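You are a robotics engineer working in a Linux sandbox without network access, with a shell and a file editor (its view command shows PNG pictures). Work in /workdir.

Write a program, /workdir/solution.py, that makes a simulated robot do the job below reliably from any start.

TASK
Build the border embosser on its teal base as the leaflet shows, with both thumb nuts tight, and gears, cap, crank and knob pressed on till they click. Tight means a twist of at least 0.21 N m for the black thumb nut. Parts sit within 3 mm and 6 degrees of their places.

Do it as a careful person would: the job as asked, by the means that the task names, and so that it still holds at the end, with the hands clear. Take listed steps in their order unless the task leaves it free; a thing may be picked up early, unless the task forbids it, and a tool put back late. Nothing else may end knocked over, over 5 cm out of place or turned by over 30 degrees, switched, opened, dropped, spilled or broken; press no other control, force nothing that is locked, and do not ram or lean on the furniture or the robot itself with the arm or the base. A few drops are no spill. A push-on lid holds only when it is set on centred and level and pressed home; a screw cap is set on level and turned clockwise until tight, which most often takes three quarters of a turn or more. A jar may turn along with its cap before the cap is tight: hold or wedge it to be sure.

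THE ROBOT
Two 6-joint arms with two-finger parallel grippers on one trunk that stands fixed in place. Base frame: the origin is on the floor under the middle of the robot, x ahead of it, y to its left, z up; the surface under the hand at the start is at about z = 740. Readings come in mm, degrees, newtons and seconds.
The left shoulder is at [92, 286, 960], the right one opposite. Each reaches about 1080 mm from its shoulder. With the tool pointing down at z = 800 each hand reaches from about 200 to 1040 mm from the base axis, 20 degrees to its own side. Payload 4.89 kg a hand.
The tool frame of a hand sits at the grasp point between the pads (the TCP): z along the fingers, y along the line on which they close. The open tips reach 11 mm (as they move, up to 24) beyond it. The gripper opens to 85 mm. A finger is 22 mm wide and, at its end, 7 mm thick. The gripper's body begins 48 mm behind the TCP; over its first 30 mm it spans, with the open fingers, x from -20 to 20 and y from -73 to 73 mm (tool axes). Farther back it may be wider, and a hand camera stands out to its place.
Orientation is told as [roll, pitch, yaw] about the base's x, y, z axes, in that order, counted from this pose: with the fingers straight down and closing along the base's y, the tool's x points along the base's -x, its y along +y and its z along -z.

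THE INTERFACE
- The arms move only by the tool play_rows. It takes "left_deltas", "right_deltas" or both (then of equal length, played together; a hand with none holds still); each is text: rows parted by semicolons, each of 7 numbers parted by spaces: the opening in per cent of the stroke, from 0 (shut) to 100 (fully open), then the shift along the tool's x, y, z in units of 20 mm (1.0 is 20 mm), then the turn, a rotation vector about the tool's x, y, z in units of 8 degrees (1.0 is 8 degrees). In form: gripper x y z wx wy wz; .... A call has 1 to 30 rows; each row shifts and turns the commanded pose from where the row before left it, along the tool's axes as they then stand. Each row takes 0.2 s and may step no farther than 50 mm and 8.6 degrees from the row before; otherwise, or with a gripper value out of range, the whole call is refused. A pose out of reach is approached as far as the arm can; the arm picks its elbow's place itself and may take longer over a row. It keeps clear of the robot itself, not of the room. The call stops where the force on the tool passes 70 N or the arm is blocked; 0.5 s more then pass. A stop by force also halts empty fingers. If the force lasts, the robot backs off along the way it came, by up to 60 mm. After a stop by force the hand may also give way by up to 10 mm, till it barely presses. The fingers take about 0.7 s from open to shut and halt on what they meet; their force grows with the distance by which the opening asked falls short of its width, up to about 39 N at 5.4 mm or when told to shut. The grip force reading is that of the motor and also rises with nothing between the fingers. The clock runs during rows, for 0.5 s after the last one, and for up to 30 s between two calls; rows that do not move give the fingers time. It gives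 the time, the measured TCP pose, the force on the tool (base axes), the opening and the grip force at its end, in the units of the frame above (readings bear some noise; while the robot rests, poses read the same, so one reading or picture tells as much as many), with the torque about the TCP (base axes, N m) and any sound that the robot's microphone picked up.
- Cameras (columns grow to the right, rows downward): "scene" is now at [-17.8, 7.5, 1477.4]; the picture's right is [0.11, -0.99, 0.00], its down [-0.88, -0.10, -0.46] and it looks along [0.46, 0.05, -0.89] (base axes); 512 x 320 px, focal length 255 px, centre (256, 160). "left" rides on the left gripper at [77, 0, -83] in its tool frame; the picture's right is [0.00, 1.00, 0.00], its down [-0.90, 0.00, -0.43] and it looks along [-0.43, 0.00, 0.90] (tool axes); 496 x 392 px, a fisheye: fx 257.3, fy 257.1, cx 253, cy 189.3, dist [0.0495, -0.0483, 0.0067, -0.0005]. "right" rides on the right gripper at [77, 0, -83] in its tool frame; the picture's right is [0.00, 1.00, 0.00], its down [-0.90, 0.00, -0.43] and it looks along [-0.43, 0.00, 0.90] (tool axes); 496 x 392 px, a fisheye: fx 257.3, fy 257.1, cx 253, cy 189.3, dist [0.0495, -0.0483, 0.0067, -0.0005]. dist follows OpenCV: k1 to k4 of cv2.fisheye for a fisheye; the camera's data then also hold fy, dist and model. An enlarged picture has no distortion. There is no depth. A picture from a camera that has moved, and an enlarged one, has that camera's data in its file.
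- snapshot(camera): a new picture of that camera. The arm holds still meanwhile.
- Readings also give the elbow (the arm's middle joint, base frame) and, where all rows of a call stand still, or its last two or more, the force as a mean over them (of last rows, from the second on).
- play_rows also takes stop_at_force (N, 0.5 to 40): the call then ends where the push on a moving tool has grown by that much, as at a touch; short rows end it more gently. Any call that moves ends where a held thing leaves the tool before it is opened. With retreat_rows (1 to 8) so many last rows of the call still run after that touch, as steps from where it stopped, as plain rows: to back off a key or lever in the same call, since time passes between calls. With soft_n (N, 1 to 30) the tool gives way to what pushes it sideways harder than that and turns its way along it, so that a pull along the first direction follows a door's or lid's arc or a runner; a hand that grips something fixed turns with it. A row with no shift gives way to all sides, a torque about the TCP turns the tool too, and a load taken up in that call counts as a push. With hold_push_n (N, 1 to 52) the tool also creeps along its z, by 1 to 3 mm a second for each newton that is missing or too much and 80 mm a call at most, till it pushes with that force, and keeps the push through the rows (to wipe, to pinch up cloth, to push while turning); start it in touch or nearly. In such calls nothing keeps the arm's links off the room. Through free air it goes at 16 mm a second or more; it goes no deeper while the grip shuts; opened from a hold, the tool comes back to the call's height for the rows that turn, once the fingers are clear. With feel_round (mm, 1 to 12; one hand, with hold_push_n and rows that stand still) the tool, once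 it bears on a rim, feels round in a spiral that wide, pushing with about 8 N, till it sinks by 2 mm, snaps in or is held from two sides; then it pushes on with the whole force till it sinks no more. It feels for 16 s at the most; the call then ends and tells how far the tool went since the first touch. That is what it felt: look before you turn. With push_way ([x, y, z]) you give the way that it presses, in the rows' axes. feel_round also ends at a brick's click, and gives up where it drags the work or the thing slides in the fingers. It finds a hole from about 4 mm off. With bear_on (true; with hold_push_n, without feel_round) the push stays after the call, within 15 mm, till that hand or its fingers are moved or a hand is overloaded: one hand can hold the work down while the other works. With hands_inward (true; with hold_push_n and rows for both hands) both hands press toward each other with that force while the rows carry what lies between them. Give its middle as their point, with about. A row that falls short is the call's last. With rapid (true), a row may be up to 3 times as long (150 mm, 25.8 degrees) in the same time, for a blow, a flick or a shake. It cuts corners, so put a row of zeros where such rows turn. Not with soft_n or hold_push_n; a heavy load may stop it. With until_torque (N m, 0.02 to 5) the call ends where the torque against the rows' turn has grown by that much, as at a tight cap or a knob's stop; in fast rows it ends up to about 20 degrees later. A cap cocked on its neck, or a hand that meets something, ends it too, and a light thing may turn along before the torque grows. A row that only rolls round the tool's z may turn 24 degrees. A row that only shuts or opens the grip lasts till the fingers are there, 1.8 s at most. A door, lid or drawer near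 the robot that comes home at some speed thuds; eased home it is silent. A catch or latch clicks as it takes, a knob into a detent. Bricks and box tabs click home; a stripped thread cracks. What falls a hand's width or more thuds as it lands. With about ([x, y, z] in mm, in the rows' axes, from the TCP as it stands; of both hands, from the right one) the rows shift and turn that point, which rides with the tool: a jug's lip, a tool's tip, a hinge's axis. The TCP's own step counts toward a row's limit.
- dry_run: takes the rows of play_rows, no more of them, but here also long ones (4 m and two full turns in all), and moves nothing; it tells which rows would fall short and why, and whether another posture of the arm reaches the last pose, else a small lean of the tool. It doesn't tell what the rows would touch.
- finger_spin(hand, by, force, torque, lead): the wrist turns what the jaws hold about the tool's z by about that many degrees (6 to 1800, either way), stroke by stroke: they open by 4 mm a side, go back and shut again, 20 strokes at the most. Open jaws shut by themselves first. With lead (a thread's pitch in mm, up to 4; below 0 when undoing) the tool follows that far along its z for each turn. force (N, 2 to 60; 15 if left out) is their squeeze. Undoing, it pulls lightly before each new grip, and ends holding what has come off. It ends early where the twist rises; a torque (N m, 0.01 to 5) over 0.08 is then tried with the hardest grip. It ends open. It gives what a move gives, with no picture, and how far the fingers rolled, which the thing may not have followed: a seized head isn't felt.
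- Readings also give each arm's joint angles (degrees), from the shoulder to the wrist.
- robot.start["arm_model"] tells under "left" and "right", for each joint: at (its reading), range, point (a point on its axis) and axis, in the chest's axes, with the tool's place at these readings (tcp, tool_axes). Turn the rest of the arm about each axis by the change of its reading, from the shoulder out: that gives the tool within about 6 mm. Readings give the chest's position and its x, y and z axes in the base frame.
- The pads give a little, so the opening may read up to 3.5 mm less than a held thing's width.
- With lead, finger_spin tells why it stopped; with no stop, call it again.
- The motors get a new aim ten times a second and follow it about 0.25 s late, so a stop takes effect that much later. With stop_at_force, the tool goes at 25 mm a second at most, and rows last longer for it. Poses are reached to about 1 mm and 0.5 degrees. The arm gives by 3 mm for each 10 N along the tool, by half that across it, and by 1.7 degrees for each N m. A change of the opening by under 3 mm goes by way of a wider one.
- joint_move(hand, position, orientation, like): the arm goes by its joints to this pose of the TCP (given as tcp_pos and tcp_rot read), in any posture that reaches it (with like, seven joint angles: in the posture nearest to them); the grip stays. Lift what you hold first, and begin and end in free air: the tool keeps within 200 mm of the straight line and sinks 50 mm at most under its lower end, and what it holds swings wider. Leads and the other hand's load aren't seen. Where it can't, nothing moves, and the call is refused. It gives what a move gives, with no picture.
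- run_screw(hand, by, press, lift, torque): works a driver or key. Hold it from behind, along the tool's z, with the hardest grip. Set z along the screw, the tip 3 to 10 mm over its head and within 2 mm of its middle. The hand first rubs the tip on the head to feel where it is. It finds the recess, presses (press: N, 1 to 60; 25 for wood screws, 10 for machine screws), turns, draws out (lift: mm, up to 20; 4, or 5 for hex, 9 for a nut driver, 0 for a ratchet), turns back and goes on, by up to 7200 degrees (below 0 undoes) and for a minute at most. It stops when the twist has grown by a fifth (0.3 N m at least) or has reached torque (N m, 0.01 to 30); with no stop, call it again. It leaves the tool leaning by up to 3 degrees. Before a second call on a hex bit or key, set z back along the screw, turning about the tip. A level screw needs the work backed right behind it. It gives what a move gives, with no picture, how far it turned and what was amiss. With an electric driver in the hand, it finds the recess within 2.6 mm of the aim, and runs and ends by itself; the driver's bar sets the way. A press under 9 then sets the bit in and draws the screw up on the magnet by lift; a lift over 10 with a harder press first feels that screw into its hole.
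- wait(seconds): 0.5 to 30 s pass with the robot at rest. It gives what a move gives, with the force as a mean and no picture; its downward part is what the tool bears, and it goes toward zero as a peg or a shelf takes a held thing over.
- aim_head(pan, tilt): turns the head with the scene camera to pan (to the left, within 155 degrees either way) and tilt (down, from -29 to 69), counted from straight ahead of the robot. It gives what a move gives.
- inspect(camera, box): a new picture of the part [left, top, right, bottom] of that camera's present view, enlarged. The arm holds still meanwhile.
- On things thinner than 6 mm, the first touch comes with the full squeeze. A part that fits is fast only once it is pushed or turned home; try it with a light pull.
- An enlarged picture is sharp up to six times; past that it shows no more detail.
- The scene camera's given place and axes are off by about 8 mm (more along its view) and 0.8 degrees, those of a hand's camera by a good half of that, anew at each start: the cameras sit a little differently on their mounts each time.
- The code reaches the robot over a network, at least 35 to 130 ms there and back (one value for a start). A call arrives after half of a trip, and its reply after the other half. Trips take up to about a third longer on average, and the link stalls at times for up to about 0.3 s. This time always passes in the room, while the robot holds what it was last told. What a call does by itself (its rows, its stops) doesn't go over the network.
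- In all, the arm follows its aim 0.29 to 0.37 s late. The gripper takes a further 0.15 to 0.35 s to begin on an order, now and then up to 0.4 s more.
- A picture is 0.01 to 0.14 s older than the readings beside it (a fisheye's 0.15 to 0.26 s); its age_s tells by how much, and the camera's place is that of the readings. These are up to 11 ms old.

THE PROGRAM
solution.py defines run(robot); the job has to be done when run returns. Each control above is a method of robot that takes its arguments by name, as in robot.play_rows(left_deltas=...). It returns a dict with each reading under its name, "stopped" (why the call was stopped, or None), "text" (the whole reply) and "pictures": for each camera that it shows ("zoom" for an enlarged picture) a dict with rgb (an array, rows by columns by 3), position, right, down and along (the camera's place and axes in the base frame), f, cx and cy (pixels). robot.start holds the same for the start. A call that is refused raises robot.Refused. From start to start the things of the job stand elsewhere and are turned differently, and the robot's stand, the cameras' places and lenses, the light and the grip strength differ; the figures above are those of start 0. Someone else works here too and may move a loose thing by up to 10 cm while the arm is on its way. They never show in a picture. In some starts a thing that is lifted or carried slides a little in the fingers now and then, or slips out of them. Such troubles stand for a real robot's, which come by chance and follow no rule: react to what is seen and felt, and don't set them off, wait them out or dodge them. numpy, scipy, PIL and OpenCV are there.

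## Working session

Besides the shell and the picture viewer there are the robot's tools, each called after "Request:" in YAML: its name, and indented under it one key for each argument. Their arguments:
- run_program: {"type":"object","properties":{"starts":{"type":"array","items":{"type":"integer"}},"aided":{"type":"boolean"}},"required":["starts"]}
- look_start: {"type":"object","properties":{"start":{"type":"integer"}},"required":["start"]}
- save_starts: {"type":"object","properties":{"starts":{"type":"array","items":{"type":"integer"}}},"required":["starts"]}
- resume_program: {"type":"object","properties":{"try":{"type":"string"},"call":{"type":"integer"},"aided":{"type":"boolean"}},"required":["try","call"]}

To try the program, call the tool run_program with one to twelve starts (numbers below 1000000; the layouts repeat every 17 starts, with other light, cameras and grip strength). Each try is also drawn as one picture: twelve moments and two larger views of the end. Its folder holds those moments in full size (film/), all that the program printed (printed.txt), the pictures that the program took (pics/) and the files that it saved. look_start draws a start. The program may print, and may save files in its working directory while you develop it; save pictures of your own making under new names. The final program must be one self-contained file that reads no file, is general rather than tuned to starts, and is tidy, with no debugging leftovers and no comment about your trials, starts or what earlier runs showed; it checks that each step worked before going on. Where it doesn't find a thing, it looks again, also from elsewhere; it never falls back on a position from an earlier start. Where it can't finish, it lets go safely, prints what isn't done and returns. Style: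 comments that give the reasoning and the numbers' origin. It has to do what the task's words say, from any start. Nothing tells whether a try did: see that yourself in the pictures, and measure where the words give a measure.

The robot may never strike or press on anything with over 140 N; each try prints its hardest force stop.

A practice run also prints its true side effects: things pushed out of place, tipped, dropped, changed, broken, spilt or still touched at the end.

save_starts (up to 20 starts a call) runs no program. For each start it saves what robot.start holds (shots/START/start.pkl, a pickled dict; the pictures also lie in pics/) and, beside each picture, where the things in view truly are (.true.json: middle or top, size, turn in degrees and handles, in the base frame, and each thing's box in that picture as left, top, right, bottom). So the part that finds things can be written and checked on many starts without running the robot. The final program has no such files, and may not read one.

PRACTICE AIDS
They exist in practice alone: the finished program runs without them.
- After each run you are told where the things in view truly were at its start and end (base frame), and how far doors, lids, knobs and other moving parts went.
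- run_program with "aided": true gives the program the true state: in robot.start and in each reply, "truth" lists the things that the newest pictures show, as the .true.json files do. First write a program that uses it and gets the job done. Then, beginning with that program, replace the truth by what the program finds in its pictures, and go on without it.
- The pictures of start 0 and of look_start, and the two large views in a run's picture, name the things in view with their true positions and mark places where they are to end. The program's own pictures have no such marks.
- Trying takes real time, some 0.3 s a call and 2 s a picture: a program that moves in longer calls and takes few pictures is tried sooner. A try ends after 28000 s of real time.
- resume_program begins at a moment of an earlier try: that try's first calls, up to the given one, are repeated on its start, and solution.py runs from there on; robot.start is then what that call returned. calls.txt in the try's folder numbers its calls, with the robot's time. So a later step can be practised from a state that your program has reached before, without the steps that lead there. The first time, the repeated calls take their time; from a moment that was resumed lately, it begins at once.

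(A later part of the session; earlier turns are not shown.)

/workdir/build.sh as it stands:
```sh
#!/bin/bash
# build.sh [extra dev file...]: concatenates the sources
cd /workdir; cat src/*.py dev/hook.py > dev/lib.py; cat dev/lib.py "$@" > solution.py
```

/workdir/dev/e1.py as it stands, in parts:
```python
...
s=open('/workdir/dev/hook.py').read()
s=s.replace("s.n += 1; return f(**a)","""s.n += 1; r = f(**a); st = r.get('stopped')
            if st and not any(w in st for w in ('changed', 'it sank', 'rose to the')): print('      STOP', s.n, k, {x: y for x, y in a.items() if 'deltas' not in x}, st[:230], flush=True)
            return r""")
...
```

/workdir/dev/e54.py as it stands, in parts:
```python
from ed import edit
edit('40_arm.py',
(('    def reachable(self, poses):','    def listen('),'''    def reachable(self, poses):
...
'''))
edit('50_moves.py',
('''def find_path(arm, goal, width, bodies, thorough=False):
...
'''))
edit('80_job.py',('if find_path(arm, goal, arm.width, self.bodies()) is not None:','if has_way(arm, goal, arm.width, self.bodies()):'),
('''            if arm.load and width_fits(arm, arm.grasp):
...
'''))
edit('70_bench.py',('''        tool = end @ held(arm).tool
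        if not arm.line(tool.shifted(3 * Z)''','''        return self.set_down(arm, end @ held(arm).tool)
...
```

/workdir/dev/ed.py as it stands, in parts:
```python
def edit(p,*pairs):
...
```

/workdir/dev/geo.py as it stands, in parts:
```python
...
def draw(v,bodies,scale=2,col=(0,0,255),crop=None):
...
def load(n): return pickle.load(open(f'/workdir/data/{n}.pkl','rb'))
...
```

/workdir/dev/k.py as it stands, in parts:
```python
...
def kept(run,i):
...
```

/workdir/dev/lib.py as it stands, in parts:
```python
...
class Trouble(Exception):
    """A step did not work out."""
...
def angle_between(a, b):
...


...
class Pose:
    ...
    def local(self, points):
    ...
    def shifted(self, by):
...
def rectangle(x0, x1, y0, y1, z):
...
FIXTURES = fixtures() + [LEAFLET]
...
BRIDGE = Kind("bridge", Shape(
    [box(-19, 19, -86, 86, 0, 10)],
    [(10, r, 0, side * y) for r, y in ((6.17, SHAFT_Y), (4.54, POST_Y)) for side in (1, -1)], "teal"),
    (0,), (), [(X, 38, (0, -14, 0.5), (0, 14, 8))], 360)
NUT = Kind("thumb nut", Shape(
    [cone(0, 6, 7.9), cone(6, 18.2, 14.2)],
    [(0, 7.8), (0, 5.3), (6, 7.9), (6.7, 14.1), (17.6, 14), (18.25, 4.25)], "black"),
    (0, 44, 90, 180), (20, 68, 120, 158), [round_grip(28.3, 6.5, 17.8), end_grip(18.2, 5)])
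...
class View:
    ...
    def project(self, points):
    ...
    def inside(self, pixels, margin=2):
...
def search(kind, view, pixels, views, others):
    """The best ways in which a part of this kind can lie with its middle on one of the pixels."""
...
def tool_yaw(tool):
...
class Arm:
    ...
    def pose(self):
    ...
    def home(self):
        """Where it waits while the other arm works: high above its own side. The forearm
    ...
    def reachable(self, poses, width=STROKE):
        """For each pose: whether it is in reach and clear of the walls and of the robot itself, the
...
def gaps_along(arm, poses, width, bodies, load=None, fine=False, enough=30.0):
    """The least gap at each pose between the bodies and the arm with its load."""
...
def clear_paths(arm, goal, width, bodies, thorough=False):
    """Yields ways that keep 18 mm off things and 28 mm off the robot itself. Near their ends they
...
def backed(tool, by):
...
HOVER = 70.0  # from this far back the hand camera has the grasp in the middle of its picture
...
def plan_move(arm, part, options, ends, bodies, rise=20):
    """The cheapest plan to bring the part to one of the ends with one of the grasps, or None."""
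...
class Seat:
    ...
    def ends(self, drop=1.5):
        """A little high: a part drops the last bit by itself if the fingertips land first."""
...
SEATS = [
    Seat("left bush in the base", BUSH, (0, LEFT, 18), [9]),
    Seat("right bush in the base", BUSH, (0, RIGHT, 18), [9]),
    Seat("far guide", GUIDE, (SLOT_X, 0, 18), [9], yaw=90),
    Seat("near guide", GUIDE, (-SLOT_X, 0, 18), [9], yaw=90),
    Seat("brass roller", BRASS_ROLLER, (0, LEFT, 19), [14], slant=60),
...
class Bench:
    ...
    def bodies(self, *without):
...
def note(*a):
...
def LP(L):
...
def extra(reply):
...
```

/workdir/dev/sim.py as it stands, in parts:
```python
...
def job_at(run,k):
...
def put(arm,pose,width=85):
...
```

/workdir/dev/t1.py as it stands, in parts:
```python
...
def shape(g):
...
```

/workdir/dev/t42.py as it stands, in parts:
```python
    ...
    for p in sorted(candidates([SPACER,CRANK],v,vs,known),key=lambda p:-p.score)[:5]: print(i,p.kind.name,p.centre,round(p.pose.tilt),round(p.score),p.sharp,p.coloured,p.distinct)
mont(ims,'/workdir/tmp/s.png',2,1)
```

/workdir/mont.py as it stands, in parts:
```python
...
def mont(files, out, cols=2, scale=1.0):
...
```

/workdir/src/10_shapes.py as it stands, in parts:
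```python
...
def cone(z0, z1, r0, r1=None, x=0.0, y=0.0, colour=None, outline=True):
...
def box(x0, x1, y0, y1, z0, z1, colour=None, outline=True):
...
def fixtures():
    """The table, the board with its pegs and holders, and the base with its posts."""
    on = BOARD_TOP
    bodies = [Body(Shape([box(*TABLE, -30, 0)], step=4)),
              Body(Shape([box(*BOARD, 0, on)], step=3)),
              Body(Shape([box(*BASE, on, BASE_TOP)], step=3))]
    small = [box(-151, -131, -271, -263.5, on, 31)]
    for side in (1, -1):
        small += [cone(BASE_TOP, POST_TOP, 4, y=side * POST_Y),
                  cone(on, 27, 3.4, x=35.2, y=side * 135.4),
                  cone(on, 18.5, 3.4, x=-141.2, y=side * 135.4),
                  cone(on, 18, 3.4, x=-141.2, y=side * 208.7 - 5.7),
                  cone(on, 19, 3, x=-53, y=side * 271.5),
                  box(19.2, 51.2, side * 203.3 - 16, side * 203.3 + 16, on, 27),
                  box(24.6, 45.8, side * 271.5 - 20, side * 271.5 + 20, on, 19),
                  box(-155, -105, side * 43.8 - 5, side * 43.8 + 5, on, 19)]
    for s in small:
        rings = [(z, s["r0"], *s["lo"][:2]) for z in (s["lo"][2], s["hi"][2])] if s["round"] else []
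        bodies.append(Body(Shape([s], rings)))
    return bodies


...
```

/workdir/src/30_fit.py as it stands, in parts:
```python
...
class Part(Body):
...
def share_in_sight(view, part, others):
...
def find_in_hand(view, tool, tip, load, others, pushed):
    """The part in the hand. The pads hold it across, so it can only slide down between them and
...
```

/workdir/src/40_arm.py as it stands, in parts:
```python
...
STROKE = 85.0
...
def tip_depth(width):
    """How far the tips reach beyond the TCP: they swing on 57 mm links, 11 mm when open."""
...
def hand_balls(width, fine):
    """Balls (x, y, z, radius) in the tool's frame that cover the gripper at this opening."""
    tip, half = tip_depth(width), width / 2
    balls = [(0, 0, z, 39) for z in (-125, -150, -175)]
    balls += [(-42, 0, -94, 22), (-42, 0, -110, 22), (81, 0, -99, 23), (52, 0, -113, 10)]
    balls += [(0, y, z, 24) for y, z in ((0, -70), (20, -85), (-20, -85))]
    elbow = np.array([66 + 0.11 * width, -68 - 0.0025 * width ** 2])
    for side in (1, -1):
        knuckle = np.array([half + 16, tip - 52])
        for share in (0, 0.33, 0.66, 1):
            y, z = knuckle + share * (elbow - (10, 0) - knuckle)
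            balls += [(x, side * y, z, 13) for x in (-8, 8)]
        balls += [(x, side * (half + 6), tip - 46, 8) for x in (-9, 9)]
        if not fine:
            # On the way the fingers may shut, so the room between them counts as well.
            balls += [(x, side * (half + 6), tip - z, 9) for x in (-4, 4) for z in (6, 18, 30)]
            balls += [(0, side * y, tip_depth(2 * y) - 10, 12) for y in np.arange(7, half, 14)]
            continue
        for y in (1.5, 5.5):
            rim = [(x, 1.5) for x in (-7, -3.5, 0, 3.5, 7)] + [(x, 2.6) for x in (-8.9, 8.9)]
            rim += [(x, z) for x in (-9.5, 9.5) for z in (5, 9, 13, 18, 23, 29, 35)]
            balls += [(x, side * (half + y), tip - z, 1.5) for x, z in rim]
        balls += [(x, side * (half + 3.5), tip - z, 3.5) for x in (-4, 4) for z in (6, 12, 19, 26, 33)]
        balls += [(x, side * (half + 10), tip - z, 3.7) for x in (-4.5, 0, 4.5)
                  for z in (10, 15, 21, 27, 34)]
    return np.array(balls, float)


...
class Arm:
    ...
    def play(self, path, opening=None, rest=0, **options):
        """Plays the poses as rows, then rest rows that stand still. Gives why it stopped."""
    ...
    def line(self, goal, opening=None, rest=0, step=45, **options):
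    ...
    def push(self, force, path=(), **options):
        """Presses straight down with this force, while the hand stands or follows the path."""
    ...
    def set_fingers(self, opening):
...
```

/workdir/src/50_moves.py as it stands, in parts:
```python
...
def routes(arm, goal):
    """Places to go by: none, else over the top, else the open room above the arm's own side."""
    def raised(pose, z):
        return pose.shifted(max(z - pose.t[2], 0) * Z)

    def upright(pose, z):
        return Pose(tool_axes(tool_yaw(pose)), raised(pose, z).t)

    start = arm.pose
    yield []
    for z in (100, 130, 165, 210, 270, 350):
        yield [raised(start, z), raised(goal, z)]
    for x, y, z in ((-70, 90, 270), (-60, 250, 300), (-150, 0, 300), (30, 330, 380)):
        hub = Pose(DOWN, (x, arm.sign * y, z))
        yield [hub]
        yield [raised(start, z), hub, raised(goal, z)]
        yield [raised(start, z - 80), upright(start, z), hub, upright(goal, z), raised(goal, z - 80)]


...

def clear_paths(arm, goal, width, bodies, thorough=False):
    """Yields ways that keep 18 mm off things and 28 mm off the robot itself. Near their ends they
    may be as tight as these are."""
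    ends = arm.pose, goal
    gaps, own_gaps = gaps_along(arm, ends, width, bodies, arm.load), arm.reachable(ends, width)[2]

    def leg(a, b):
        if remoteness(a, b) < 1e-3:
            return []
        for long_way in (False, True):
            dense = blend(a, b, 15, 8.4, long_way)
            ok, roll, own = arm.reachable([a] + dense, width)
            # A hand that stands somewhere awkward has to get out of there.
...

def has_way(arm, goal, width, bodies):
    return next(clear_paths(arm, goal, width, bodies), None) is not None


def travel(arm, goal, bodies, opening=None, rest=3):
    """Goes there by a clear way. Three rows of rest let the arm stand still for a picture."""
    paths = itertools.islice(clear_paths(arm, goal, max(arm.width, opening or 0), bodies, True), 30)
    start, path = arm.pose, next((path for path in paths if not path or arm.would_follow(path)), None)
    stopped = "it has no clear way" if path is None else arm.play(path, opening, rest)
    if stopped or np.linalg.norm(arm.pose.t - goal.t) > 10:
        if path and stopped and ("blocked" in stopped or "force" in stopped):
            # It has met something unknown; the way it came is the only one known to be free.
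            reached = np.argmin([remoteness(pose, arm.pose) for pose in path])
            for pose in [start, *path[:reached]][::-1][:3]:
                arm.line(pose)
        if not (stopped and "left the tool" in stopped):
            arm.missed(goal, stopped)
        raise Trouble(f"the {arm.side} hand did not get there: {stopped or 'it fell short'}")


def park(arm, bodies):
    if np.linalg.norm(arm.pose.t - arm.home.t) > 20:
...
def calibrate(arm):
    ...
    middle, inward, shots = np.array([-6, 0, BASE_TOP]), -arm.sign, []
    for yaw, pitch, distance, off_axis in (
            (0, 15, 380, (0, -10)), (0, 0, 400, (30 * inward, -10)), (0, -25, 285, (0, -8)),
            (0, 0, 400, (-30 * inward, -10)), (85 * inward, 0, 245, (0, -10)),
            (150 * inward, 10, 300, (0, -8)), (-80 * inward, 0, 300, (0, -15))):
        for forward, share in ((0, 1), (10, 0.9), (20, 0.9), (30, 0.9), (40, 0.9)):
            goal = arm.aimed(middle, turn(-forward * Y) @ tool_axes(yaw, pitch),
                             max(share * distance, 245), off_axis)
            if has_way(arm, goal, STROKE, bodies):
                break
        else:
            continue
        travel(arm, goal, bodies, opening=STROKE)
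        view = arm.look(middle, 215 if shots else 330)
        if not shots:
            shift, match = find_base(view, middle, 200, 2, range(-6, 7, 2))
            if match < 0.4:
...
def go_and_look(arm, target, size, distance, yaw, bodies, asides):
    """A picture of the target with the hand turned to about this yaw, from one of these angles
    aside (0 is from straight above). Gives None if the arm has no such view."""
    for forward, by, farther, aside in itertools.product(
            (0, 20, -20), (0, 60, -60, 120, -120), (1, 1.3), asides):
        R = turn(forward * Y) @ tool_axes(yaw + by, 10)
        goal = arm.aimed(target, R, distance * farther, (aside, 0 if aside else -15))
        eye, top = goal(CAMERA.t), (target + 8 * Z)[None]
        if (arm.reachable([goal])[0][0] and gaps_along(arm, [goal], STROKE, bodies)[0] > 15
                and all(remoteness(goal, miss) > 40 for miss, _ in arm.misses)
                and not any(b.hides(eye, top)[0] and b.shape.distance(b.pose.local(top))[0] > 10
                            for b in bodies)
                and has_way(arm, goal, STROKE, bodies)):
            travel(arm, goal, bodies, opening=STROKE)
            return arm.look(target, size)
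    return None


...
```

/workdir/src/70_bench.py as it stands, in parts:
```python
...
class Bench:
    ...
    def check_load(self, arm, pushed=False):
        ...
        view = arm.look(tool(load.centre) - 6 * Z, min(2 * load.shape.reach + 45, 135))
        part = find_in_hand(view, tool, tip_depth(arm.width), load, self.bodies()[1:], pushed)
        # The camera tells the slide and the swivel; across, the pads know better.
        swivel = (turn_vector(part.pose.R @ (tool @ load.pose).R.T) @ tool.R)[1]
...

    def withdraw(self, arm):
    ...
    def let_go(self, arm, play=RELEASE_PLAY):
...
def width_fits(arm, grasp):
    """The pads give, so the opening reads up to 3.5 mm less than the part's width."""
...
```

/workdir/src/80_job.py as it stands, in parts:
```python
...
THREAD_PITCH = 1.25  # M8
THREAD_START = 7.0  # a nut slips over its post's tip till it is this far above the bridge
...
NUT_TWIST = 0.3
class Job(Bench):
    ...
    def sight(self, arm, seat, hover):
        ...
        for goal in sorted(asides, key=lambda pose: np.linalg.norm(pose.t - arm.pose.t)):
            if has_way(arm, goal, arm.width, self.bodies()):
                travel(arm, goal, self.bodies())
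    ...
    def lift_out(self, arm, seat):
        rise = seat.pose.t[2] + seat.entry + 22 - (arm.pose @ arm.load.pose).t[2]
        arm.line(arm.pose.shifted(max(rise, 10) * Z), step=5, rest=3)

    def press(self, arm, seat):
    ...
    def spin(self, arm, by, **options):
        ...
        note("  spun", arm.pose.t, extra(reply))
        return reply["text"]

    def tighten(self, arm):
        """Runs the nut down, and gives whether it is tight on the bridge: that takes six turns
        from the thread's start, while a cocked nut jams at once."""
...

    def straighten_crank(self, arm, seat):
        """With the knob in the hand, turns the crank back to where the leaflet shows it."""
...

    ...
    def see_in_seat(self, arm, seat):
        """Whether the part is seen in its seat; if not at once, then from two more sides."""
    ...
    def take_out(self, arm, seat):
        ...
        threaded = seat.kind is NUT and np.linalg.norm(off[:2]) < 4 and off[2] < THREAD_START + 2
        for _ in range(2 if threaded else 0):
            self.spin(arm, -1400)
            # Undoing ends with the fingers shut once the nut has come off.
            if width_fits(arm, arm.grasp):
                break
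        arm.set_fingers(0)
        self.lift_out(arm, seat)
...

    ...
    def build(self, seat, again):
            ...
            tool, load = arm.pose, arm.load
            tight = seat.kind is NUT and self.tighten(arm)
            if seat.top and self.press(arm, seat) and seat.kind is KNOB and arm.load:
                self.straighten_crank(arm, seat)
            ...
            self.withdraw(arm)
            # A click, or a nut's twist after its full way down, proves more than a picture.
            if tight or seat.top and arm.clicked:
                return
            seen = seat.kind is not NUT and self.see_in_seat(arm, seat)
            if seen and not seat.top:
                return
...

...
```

```bash
cd /workdir; sed -n '/step 1 /,/step 2 /p' runs/027_start131/printed.txt | cut -c1-170 | grep -v "marks\|in seat\|fallen\| base \[\|look round\|down\|gate"; echo;  sed -n '/step 9 /,/step 11 /p' runs/027_start118/printed.txt | cut -c1-170 | grep -v "marks\|in seat\|fallen\| base \[\|look round\|  down\|gate"
```

```text
  485 k7 === step 1 right bush in the base after call 126
  497 k8 examined bush [  19.17 -350.98    7.54] 0 [('bush', array([-0.23, -0.05, -0.02]), 0, 0.94, 0.9)]
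  499 k8 plan right True 20.8 0 9.5 5 2.45
  502 k8   hover [-0.17  0.29 -0.02] 0.97
  507 k9   gripped 20.8 20.8 33.9 [ 0.9  -0.15 -0.39] [0.1 0.5 0.3]
  511 k9   in hand  [-0.2   0.36 -0.17] -0.04 0.96 0.99 20.8
  520 k10   in hand  [-0.13  0.45 -0.17] -0.07 0.92 0.7 20.8
  531 k11   in hand SLID [ -1.18  -0.46 -11.79] 45.8 0.78 0.0 20.8
  531 k12   seated? [-0.   -4.51 14.32] 45.79
right bush in the base: the bush has slid too far in the fingers
  535 k12   aside [  22.5  -380.     12.42] 90.0
  543 k12   in hand SLID [-1.57 -0.19 15.81] 45.08 0.54 0.99 20.8
  544 k13   aside [  26.65 -385.8     7.21] 63.0
  552 k13   in hand  [-0.61  0.47 -0.38] -4.74 0.53 0.99 20.8
  596 k18 examined bush [ -1.84 118.18  18.47] 0 [('bush', array([-0.17, -0.16,  0.01]), 0, 0.95, 0.94)]
  597 k18 plan right True 20.8 0 9.5 5 2.5
  600 k18   hover [-0.2  -0.12  0.02] 0.97
  608 k19   gripped 20.8 20.8 34.6 [0.44 0.19 0.2 ] [-1.1  0.5  0.3]
  613 k19   in hand  [0.25 0.56 0.1 ] -0.06 0.94 0.96 20.8
  620 k20   in hand  [-0.07  0.69 -0.13] -0.08 0.91 0.69 20.8
  632 k21   in hand SLID [ -0.84  -0.49 -11.09] 46.2 0.74 0.06 20.8
  632 k22   seated? [ 0.29 -5.23 13.36] 46.36
right bush in the base: the bush has slid too far in the fingers
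  636 k22   aside [ -89.97 -245.46   17.23] 46.36
  642 k22   in hand SLID [-6.11  0.37 17.81] -33.16 0.6 0.99 20.8
  642 k23   aside [ -90.04 -240.02   13.  ] 0.0
  647 k23   in hand  [0.28 0.19 0.15] 0.03 0.59 0.93 20.8
  687 k28 examined bush [ -89.79 -239.61   14.66] 0 [('bush', array([-5.78, -2.67,  3.84]), 0, 0.87, 0.92)]
  689 k28 plan right True 20.8 0 9.5 5 2.42
  691 k28   hover [-0.34  0.19 -0.03] 0.97
  698 k29   gripped 20.8 20.5 33.7 [-0.62  0.07 -0.12] [ 0.2  0.3 -0.4]
  702 k29   in hand  [0.01 0.29 0.04] -0.06 0.96 0.97 20.5
  712 k30   in hand  [-0.28  0.55 -0.21] -0.11 0.88 0.7 20.5
  730 k31   felt [-0.08 -0.87 -0.46] stopped in row 3 (right hand): it sank and bears again, or is held from two sides; the commanded pose is now the measured one
  736 k31   in hand SLID [ -1.02  -0.83 -13.31] 45.7 0.83 0.0 20.5
  736 k32   seated? [-0.08 -5.11 15.02] 45.53
right bush in the base: the bush has slid too far in the fingers
  742 k32   aside [ -90.   -245.38   17.17] 45.53
  749 k32   in hand SLID [-5.62  0.67 18.88] -32.59 0.62 0.96 20.5
  749 k33   aside [ -90.04 -240.02   13.  ] 0.0
  757 k33   in hand  [0.08 0.32 0.05] 0.04 0.62 0.94 20.5
  803 k38 examined bush [ -89.64 -239.81   16.24] 0 [('bush', array([-5.07, -2.91,  2.19]), 0, 0.91, 0.92)]
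  804 k38 plan right True 20.8 0 9.5 5 2.43
  807 k38   hover [-0.05 -0.16 -0.02] 0.97
  813 k39   gripped 20.8 20.9 33.5 [-0.32 -0.09 -0.37] [0.1 0.1 0.1]
  817 k39   in hand  [0.06 0.37 0.08] 0.1 0.97 0.97 20.9
  826 k40   in hand  [ 0.05  0.55 -0.01] -0.08 0.92 0.69 20.9
  839 k41   felt [ 0.52 -0.87  0.14] stopped in row 3 (right hand): it sank and bears again, or is held from two sides; the commanded pose is now the measured one
  846 k41   in hand SLID [-0.01 -0.84 -4.29] -0.0 0.94 0.0 20.9
  846 k42   seated? [ 0.41 -0.73  4.43] 0.22
right bush in the base: the bush has slid too far in the fingers
  851 k42   aside [ -90.04 -240.02   13.  ] 0.0
  856 k42   in hand SLID [0.02 0.27 4.62] 0.03 0.95 0.96 20.9
  856 k43   aside [ -90.04 -240.02   13.  ] 0.0
  861 k43   in hand  [-0.09  0.52 -0.05] 0.04 0.96 0.95 20.9
  902 k48 examined bush [ -88.04 -239.78   18.27] 0 [('bush', array([-0.04,  0.17,  0.27]), 0, 0.91, 0.93)]
  903 k48 plan right True 20.8 0 9.5 5 2.41
  906 k48   hover [-0.23 -0.09 -0.03] 0.96
  913 k49   gripped 20.8 20.2 33.7 [-0.16  0.21 -0.28] [-0.3 -0.5 -0.7]
  918 k49   in hand  [-0.    0.31 -0.01] -0.02 0.96 0.97 20.2
  926 k50   in hand  [-0.24  0.68 -0.22] -0.08 0.91 0.68 20.2
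  940 k51   in hand  [0.   0.47 0.48] 0.04 0.84 0.54 20.2
  940 k52   seated? [-0.14 -0.1  -0.14] 0.43
  948 k53 === step 2 far guide after call 395

 1049 k57 === step 9 left bush in the bridge after call 388
 1063 k58 examined bush [-173.23 -262.99   18.54] 0 [('bush', array([ 0.49,  0.24, -0.01]), 0, 0.87, 0.85)]
 1064 k58 plan left True 20.8 0 11.5 5 4.72
 1068 k58   hover [-0.23 -0.01  0.02] 0.93
 1072 k59   short [-1.53  1.23 -3.49] stopped in row 4 (left hand): the force on the tool changed by as much as was asked; the commanded pose now lies on the row's line, 
left bush in the bridge: the fingers did not get down to the bush
 1115 k63 examined bush [-195.64  204.34    7.55] 0 [('bush', array([-0.14,  0.11, -0.06]), 0, 0.95, 0.83)]
 1116 k63 plan left True 20.8 0 11.5 5 3.94
 1124 k63   hover [-0.04  0.04  0.03] 0.96
 1128 k64   gripped 20.8 20.5 40.6 [-0.07 -1.03 -0.02] [-0.5 -1.  -0.3]
 1133 k64   in hand  [0.18 0.24 0.13] -0.02 0.94 0.98 20.5
 1139 k65   sighted brass roller [0.81 0.92 0.  ] 0.93
 1143 k66   in hand  [-0.37  0.05 -0.28] -0.05 0.93 0.98 20.5
 1175 k67   in hand  [0.26 0.07 0.19] -0.02 0.91 0.75 20.5
 1175 k68   seated? [ 0.72  0.2  -0.02] 0.07
 1185 k69 === step 10 right bush in the bridge after call 462
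 1198 k70 examined bush [-173.06 -263.22   18.51] 0 [('bush', array([-0.04,  0.97,  0.  ]), 0, 0.76, 0.85)]
 1200 k70 plan left True 20.8 0 10.5 5 4.35
 1205 k70   hover [ 0.28 -0.51  0.04] 0.92
 1209 k71   short [ 0.66 -0.2  -2.39] stopped in row 6 (left hand): the force on the tool changed by as much as was asked; the commanded pose now lies on the row's line, 
right bush in the bridge: the fingers did not get down to the bush
 1250 k75 examined bush [-173.4  -263.61   18.52] 0 [('bush', array([ 0.53,  0.93, -0.05]), 0, 0.91, 0.85)]
 1253 k75 plan right False 20.8 15 7.42 5 4.48
 1261 k75   hover [ 0.   -0.23  0.03] 0.9
 1263 k76   short [  1.11   0.84 -10.47] stopped in row 13 (right hand): the force on the tool changed by as much as was asked; the commanded pose now lies on the row's l
right bush in the bridge: the fingers did not get down to the bush
 1302 k80 examined bush [-173.25 -262.97   18.53] 0 [('bush', array([0.51, 0.22, 0.04]), 0, 0.9, 0.85)]
 1305 k80 plan right False 20.8 15 8.45 2.5 5.27
 1313 k80   hover [-0.85 -0.17  0.01] 0.93
 1320 k81   gripped 20.8 20.7 40.8 [ 0.08  1.11 -0.8 ] [-0.2  0.2  0.3]
 1324 k81   in hand  [0.13 0.22 0.06] -0.05 0.98 0.95 20.7
 1325 k82   aside [-150.04 -379.98    2.  ] 0.0
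 1331 k82   in hand  [-0.11  0.29 -0.16] -0.1 0.95 0.92 20.7
 1335 k83   set down [-0.22  0.67 -2.22]
 1350 k84 examined bush [-150.23 -379.4     7.28] 0 [('bush', array([0.55, 0.2 , 0.27]), 0, 0.91, 0.92)]
 1352 k84 plan left True 20.8 0 10.5 5 3.95
 1356 k84   hover [ 0.2  -0.12  0.05] 0.92
 1362 k85   gripped 20.8 0.0 32.6 [-0.09 -0.66 -0.14] [0.1 0.5 0.3]
right bush in the bridge: the fingers missed the bush
 1401 k89 examined bush [-198.86 -453.37    7.5 ] 0 [('bush', array([ 0.  , -0.21,  0.03]), 0, 0.87, 0.91)]
 1404 k89 plan right False 20.8 15 7.7 5 2.01
 1409 k89   hover [-0.06 -0.04  0.04] 0.88
 1414 k90   gripped 20.8 20.4 40.9 [-1.03 -0.06 -0.12] [ 0.   0.3 -1.4]
 1418 k90   in hand  [ 0.07  0.75 -0.06] -0.01 0.89 0.83 20.4
 1418 k91   aside [-150.04 -399.98    2.  ] 0.0
 1423 k91   in hand  [ 0.06  0.15 -0.04] -0.01 0.91 0.85 20.4
 1428 k92   set down [-0.04 -0.29 -1.69]
 1449 k93 examined bush [-150.18 -400.3     7.85] 0 [('bush', array([ 0.21,  0.29, -0.34]), 0, 0.89, 0.93)]
 1451 k93 plan left True 20.8 0 10.5 5 4.27
 1458 k93   hover [ 0.03 -0.07  0.04] 0.93
 1464 k94   gripped 20.8 21.0 41.3 [-1.24 -0.18  0.59] [-0.1 -0.1 -0.2]
 1467 k94   in hand  [ 0.06 -0.1  -0.01] 0.09 0.96 0.99 21.0
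 1472 k95   sighted black roller [ 0.84 -0.12  0.  ] 0.82
 1477 k96   in hand  [-0.07  0.37 -0.  ] 0.01 0.95 0.97 21.0
 1502 k97   in hand  [-0.01 -0.   -0.  ] 0.0 0.93 0.64 21.0
 1502 k98   seated? [0.69 0.01 0.06] 0.47
 1512 k99 === step 11 left thumb nut after call 679
```

```bash
cd /workdir/dev; export OMP_NUM_THREADS=1; cat > t61.py <<'EOF'
from sim import *
ims=[]
for run,i in [('027_start131',12),('027_start131',42),('027_start131',52),('027_start117',12),('027_start118',58),('027_start118',59),('027_start118',71),('027_start118',76)]:
    tag,vs,p=kept(run,i); v=vs[0]
    parts=[p] if p else LP(kept.extra['loose'])
    im=draw(v,parts+(FIXTURES[3:-1] if '118' in run else []),1); im=cv2.resize(im,(400,400),interpolation=cv2.INTER_AREA); cv2.putText(im,f'{run[-3:]} {i} {tag}',(3,12),0,.45,(255,0,0)); ims.append(im)
mont(ims,'/workdir/tmp/s.png',4,1)
EOF
python t61.py; cd ..; python - <<'EOF'
import glob,re
T=[]
for f in sorted(glob.glob('runs/0[12]*/printed.txt')):
    t=0
    for l in open(f):
        m=re.search(r'fingers rolled: ([-\d.]+)',l)
        if m and 'spun' in l:
            t+=float(m[1])
            if 'rose to' in l or float(m[1])<0: T.append(round(t)); t=0
        if '=== step' in l: t=0
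print(sorted(T))
EOF
```

```text
[-871, -721, -720, -701, -700, 2186, 2188, 2189, 2189, 2190, 2193, 2193, 2194, 2195, 2195, 2200, 2200, 2200, 2201, 2201, 2201, 2201, 2202, 2202, 2202, 2202, 2203, 2203, 2203, 2203, 2203, 2203, 2203, 2203, 2203, 2203, 2203, 2203, 2204, 2204, 2204, 2204, 2204, 2204, 2204, 2204, 2204, 2204, 2204, 2204, 2204, 2204, 2204, 2205, 2205, 2205, 2205, 2205, 2205, 2205, 2205, 2205, 2205, 2205, 2206, 2209, 2209, 2209, 2210, 2210, 2211, 2212, 2212, 2212, 2213, 2213, 2214, 2214, 2215, 2215, 2218, 2396, 2814, 2923]
```

View /workdir/tmp/s.png

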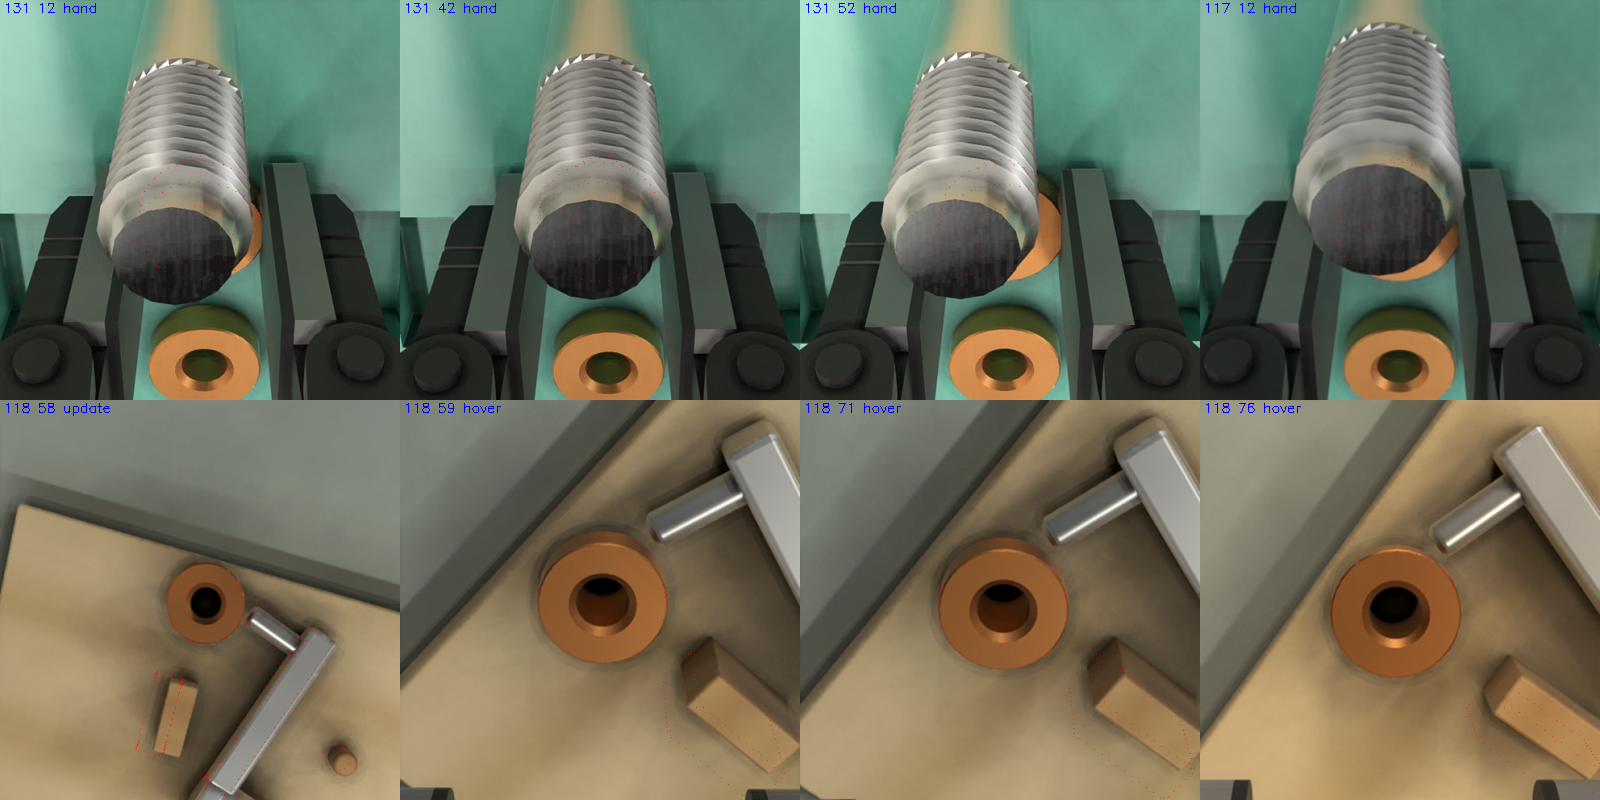

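```bash
cd /workdir/dev; export OMP_NUM_THREADS=1; cat > t62.py <<'EOF'
from sim import *
# top-down rectified crops round the fixtures, from the survey's views
def rect(v,x0,y0,z,half=22,s=5):
    g=np.stack(np.meshgrid(np.arange(half,-half,-1/s)+x0,np.arange(half,-half,-1/s)+y0,indexing='ij'),-1)
    p=v.project(np.dstack([g,np.full(g.shape[:2],z)]).reshape(-1,3)).reshape(*g.shape).astype(np.float32)
    return cv2.remap(v.rgb,p[...,0],p[...,1],cv2.INTER_CUBIC)
ims=[]
for run,i in [('027_start118',58),('027_start118',63+7),('027_start118',75)]+[(f'027_start{n}',1) for n in (118,117,120,121,122,123,130,131)]+[('024_start110',1)]:
    tag,vs,p=kept(run,i); c=np.array([-141,-267,31.])
    vs=[v for v in vs if v.inside(v.project(c),20)]
    for v in vs[:2]:
        im=rect(v,-141,-267,31).copy(); f=lambda x,y:(int((-267+22-y)*5),int((-141+22-x)*5))
        cv2.rectangle(im,f(-151,-271),f(-131,-263.5),(255,0,0),1); cv2.putText(im,f'{run[-3:]} {(v.eye-c).round()}',(3,12),0,.4,(255,0,0)); ims.append(im)
mont(ims,'/workdir/tmp/s.png',6,1)
EOF
python t62.py
```

```text
(no output)
```

View /workdir/tmp/s.png

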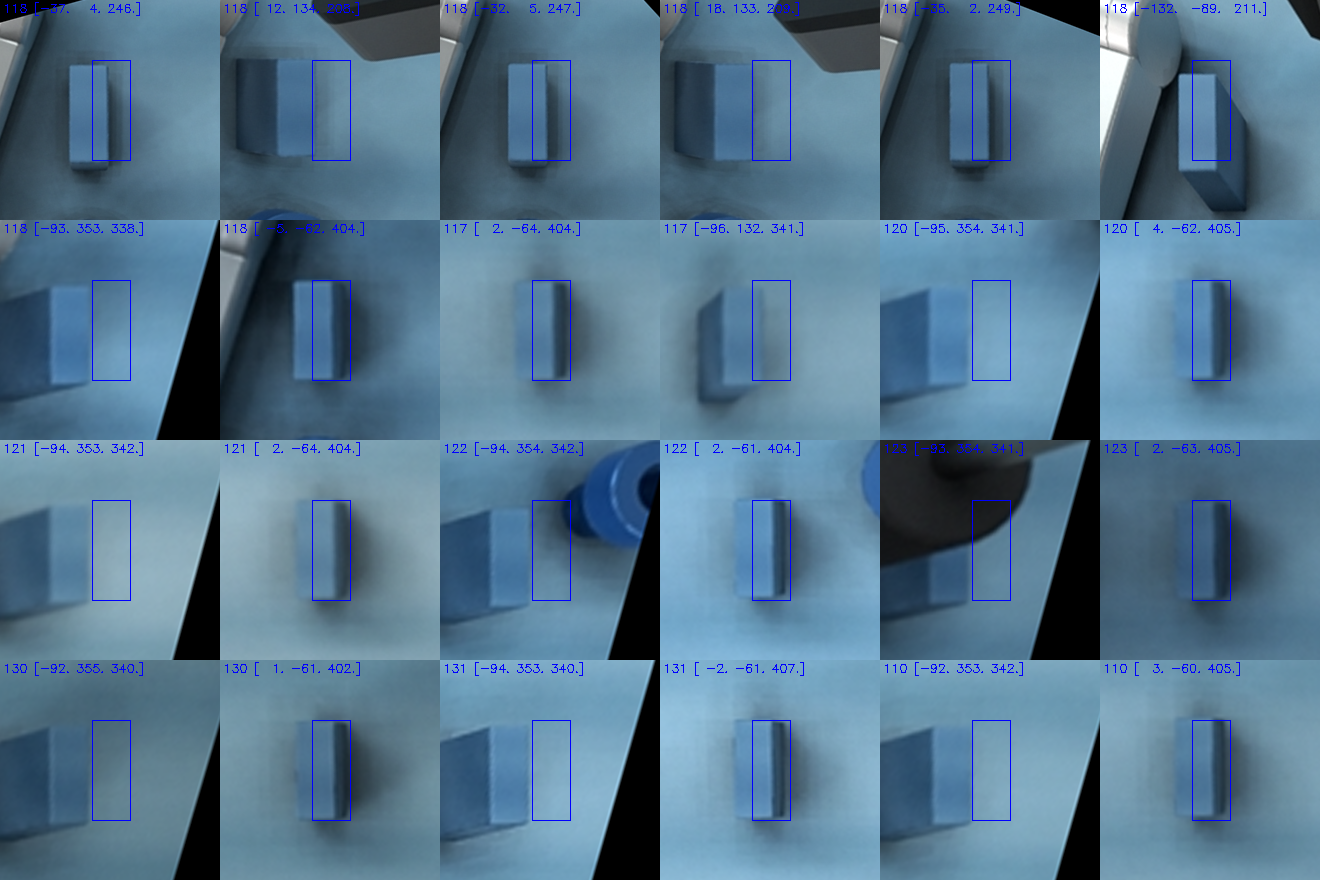

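```bash
cd /workdir; export OMP_NUM_THREADS=1; sed -i 's/small = \[box(-151, -131, -271, -263.5, on, 31)\]/small = [box(-151, -131, -266.6, -259, on, 27)]/' src/10_shapes.py; ./build.sh dev/r1.py; cd dev; cat > t62.py <<'EOF'
from sim import *
def rect(v,x0,y0,z,half=26,s=3):
    g=np.stack(np.meshgrid(np.arange(half,-half,-1/s)+x0,np.arange(half,-half,-1/s)+y0,indexing='ij'),-1)
    p=v.project(np.dstack([g,np.full(g.shape[:2],z)]).reshape(-1,3)).reshape(*g.shape).astype(np.float32)
    return cv2.remap(v.rgb,p[...,0],p[...,1],cv2.INTER_CUBIC)
V=[]
for n in (122,123,130,131,121):
    tag,vs,p=kept(f'027_start{n}',1); L=LP(kept.extra['loose']); V+=[(v,L) for v in vs]
ims=[]
for B in FIXTURES[3:-1]:
    H=B.shape.hull; lo,hi=H.min(0),H.max(0); c=np.r_[(lo+hi)[:2]/2,hi[2]]
    if hi[2]>90: continue
    vs=[v for v,L in V if v.inside(v.project(c),20) and not any(np.linalg.norm((p.centre-c)[:2])<45 and p.kind is not BRIDGE for p in L)]
    vs.sort(key=lambda v:angle_between(v.eye-c,Z))
    ob=[v for v in vs if angle_between(v.eye-c,Z)<42] or vs
    for v in (vs[0],ob[-1]) if vs else ():
        im=rect(v,*c); im=cv2.normalize(im,None,0,255,cv2.NORM_MINMAX); f=lambda x,y:(int((c[1]+26-y)*3),int((c[0]+26-x)*3))
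        cv2.rectangle(im,f(*lo[:2]),f(*hi[:2]),(255,0,0),1); cv2.putText(im,f'{c.round()}',(3,10),0,.33,(0,0,255)); cv2.putText(im,f'{((v.eye-c)[:2]/(v.eye-c)[2])}',(3,150),0,.33,(0,0,255)); ims.append(im[...,::-1])
mont(ims,'/workdir/tmp/s.png',8,1)
EOF
python t62.py
```

```text
(no output)
```

View /workdir/tmp/s.png

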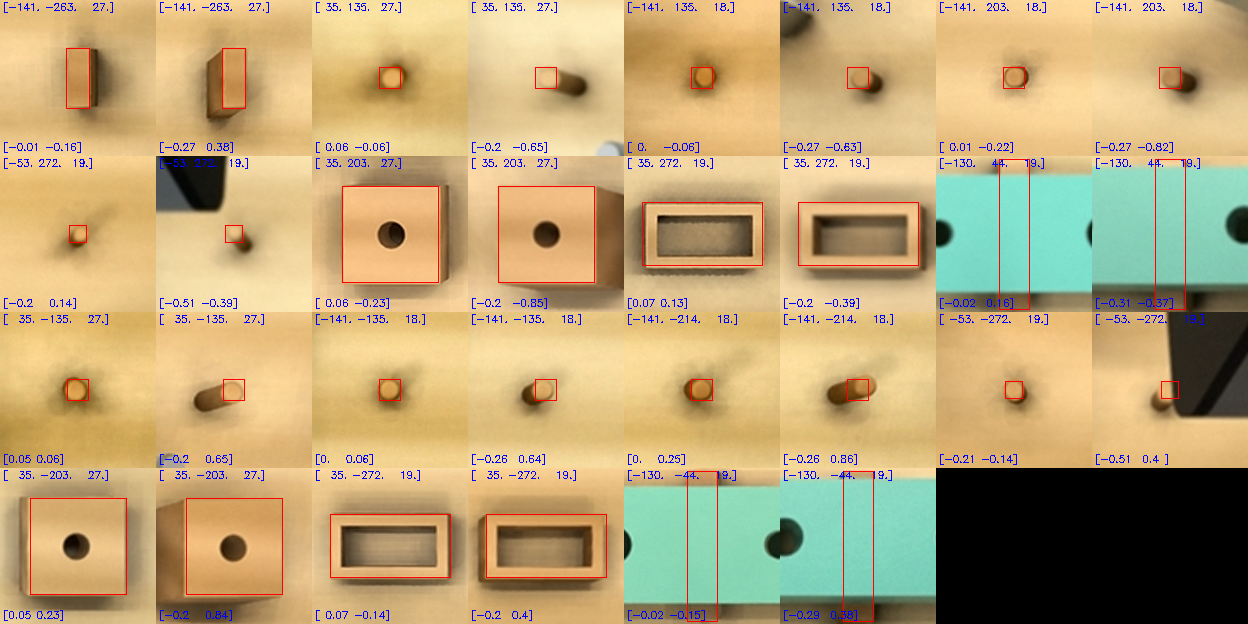

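```bash
cd /workdir/dev; export OMP_NUM_THREADS=1; cat > t63.py <<'EOF'
from sim import *
b=job_at('027_start117',12); s=SEATS[12]; L,R=b.arms
print(L.kit.local(L.root),R.kit.local(R.root),L.home.t)
for i in (110,114,118):
    tag,vs,p=kept('027_start117',i); b.loose=LP(kept.extra['loose'])
    g=[p for p in b.loose if p.kind is NUT]
    print([(v.side,v.blockers[0].pose.t.round()) for v in vs])
    for a in b.arms:
        pl=plan_move(a,g[0],s.grasps,s.ends(),b.bodies(g[0]),s.entry+6)
        print(a.side,pl and (round(pl.cost,2),tool_yaw(pl.start@pl.grasp.tool).round(), a.reachable([pl.start@pl.grasp.tool,backed(pl.start@pl.grasp.tool,HOVER)],38)[1:]))
    goal=backed(pl.start@pl.grasp.tool,HOVER); v=vs[-1]; put(R,v.blockers[0].pose if v.side=='right' else R.home)
    print(' from',R.pose.t,tool_yaw(R.pose),R.pose.tilt,R.reachable([R.pose,goal]),gaps_along(R,[R.pose,goal],85,b.bodies()))
    t=time.time(); print([ (w,next(clear_paths(R,goal,w,b.bodies(),True),None) is not None) for w in (85,38)],time.time()-t)
EOF
python t63.py
```

```text
[-367.02  339.98  219.87] [-367.2  -499.83  219.9 ] [ 22.99 359.72 419.87]
[('right', array([-139.,  288.,  191.])), ('right', array([-46., 192., 154.]))]
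left None
right (np.float64(3.1), np.float64(82.0), (array([17.45, 17.46]), array([22.61, 22.13])))
 from [-46.24 192.1  153.7 ] 72.86807802123555 169.85885440516208 (array([ True, False]), array([16.69, 17.46]), array([33.  , 13.14])) [30. 30.]
[(85, False), (38, True)] 6.3931825160980225
[('right', array([-139.,  282.,  193.])), ('right', array([-60., 304., 154.]))]
left None
right (np.float64(3.16), np.float64(75.0), (array([10.88, 10.88]), array([22.46, 22.89])))
 from [-60.18 303.81 153.5 ] 126.36915059587005 170.1257189461728 (array([ True, False]), array([63.4 , 10.88]), array([33.  , 15.68])) [30. 30.]
[(85, False), (38, True)] 6.125315427780151
[('right', array([-161.,  178.,  192.])), ('right', array([-219.,   85.,  219.]))]
left None
right (np.float64(3.13), np.float64(75.0), (array([10.89, 10.9 ]), array([22.68, 23.2 ])))
 from [-219.29   85.29  218.8 ] 149.96670791193498 169.7458780114102 (array([ True, False]), array([82.78, 10.9 ]), array([25.5 , 15.81])) [30. 30.]
[(85, False), (38, True)] 6.0050437450408936
```

```bash
cd /workdir; export OMP_NUM_THREADS=1; cat > dev/e1.py <<'EOF'
from ed import edit
edit('10_shapes.py',
 ('small = [box(-151, -131, -266.6, -259, on, 27)]','''small = [box(-151, -131, -266.6, -259, on, 27), cone(on, 21, 3.4, x=-141.2, y=-214.4),
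             cone(on, 18, 3.4, x=-141.2, y=203)]'''),
 ('''                  cone(on, 18, 3.4, x=-141.2, y=side * 208.7 - 5.7),
''',''))
edit('40_arm.py',
 ('# On the way the fingers may shut, so the room between them counts as well.','# The fingers may shut before they set off, so the room between them counts as well.'))
edit('50_moves.py',
 ('def clear_paths(arm, goal, width, bodies, thorough=False):','def clear_paths(arm, goal, bodies, thorough=False):'),
 ('    ends = arm.pose, goal\n','    ends, width = (arm.pose, goal), arm.width\n'),
 ('''def has_way(arm, goal, width, bodies):
    return next(clear_paths(arm, goal, width, bodies), None) is not None''','''def has_way(arm, goal, bodies):
    return next(clear_paths(arm, goal, bodies), None) is not None'''),
 ('''    """Goes there by a clear way. Three rows of rest let the arm stand still for a picture."""
    paths = itertools.islice(clear_paths(arm, goal, max(arm.width, opening or 0), bodies, True), 30)
''','''    """Goes there by a clear way, with the fingers at the narrower of their two openings. Three
    rows of rest let the arm stand still for a picture."""
    if opening is not None and opening < arm.opening:
        arm.set_fingers(opening)
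    paths = itertools.islice(clear_paths(arm, goal, bodies, True), 30)
'''),
 ('arm.play(path, opening, rest)','arm.play(path, rest=rest)'),
 ('''{stopped or 'it fell short'}")
''','''{stopped or 'it fell short'}")
    if opening is not None and opening > arm.opening:
        arm.set_fingers(opening)
'''),
 ('if has_way(arm, goal, STROKE, bodies):','if has_way(arm, goal, bodies):'),
 ('and has_way(arm, goal, STROKE, bodies)):','and has_way(arm, goal, bodies)):'))
edit('70_bench.py',
 ('''        part = find_in_hand(view, tool, tip_depth(arm.width), load, self.bodies()[1:], pushed)
''','''        others = self.bodies()[1:]
        # A post or a shaft may stand right before the camera.
        if share_in_sight(view, Part(load.kind, tool @ load.pose), others, False) < 0.3:
            note("  in hand hidden")
            return False
        part = find_in_hand(view, tool, tip_depth(arm.width), load, others, pushed)
'''))
edit('80_job.py',
 ('has_way(arm, goal, arm.width, self.bodies())','has_way(arm, goal, self.bodies())'),
 ('''        arm.line(arm.pose.shifted(max(rise, 10) * Z), step=5, rest=3)
''','''        start = arm.pose
        # A harder pull would lift the base along with the part.
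        if arm.line(start.shifted(max(rise, 10) * Z), step=5, stop_at_force=10):
            if width_fits(arm, arm.grasp):
                arm.line(start, step=3, stop_at_force=15)
            self.let_go(arm)
            self.withdraw(arm)
            raise Trouble(f"the {seat.name} does not come out")
        arm.play([], rest=3)
'''),
 ('''        return reply["text"]
''','''        return reply
'''),
 (('''        """Runs the nut down, and''','''    def straighten_crank'''),'''        """Runs the nut down. Gives how far it went till it was tight, or None if it never was."""
        arm.push(4)
        arm.load, turned = None, 0
        for _ in range(4):
            reply = self.spin(arm, 1800, torque=NUT_TWIST)
            turned += reply["fingers rolled"]
            if "rose to the torque" in reply["text"]:
                return THREAD_PITCH * turned / 360
        return None

'''),
 ('''        for _ in range(2 if threaded else 0):
            self.spin(arm, -1400)
            # Undoing ends with the fingers shut once the nut has come off.
            if width_fits(arm, arm.grasp):
                break
''','''        for _ in range(5 if threaded else 0):
            if "come off" in self.spin(arm, -1800)["text"]:
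                break
'''),
 ('''            tight = seat.kind is NUT and self.tighten(arm)
''','''            run_down = self.tighten(arm) if seat.kind is NUT else None
'''),
 ('''            # A click, or a nut's twist after its full way down, proves more than a picture.
            if tight or seat.top and arm.clicked:
                return
            seen = seat.kind is not NUT and self.see_in_seat(arm, seat)
''','''            # A click proves more than a picture, and so does a nut that got tight just after its
            # full way down; a cocked one jams at once.
            if seat.top and arm.clicked or run_down and abs(run_down - THREAD_START) < 1.5:
                return
            seen = (run_down or seat.kind is not NUT) and self.see_in_seat(arm, seat)
'''))
EOF
cd dev; python e1.py; cd ..; grep -n "share_in_sight" src/*.py; sed -n 48,62p src/30_fit.py; grep -n "opening" src/[5678]*.py | cut -c1-150
```

```text
src/30_fit.py:214:def share_in_sight(view, part, others):
src/30_fit.py:403:                if (max(share_in_sight(v, part, others) for v in views) > enough
src/70_bench.py:38:            if part is doubted or any(share_in_sight(v, part, others[1:]) > 0.7 for v in leading):
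src/70_bench.py:216:        if share_in_sight(view, Part(load.kind, tool @ load.pose), others, False) < 0.3:
def seen_edges(view, body, blockers=None):
    points, tangents = body.shape.edges(body.pose.local(view.eye))
    points, tangents = body.pose(points), tangents @ body.pose.R.T
    if blockers is None:
        return points, tangents
    seen = unhidden(view, points, blockers)
    return points[seen], tangents[seen]


def seen_faces(view, body, blockers=None):
    """Points spread evenly over the body's picture, their materials, and the area of each."""
    cell = body.shape.cell
    corners = view.project(body.pose(body.shape.hull))
    step = cell / view.pixel_size(body.centre)
    lo, hi = np.maximum(corners.min(0), -view.size), np.minimum(corners.max(0), 2 * view.size)
src/50_moves.py:97:def travel(arm, goal, bodies, opening=None, rest=3):
src/50_moves.py:98:    """Goes there by a clear way, with the fingers at the narrower of their two openings. Three
src/50_moves.py:100:    if opening is not None and opening < arm.opening:
src/50_moves.py:101:        arm.set_fingers(opening)
src/50_moves.py:114:    if opening is not None and opening > arm.opening:
src/50_moves.py:115:        arm.set_fingers(opening)
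src/50_moves.py:230:        travel(arm, goal, bodies, opening=STROKE)
src/50_moves.py:262:            travel(arm, goal, bodies, opening=STROKE)
src/60_grasps.py:131:            gaps = np.min([gaps_along(arm, [move(tools[k]) for k in live for move in way], opening,
src/60_grasps.py:133:                           for way, opening in ((open_way, width + 2 * play), (shut_way, width))], 0)
src/70_bench.py:169:               opening=min(grasp.width + 2 * plan.play, STROKE))
src/70_bench.py:272:        travel(arm, backed(start, HOVER), self.bodies(), opening=0)
src/70_bench.py:345:    """The pads give, so the opening reads up to 3.5 mm less than the part's width."""
src/80_job.py:174:        arm.opening = arm.width
src/80_job.py:255:               opening=arm.grasp.width + 2 * RELEASE_PLAY)
```

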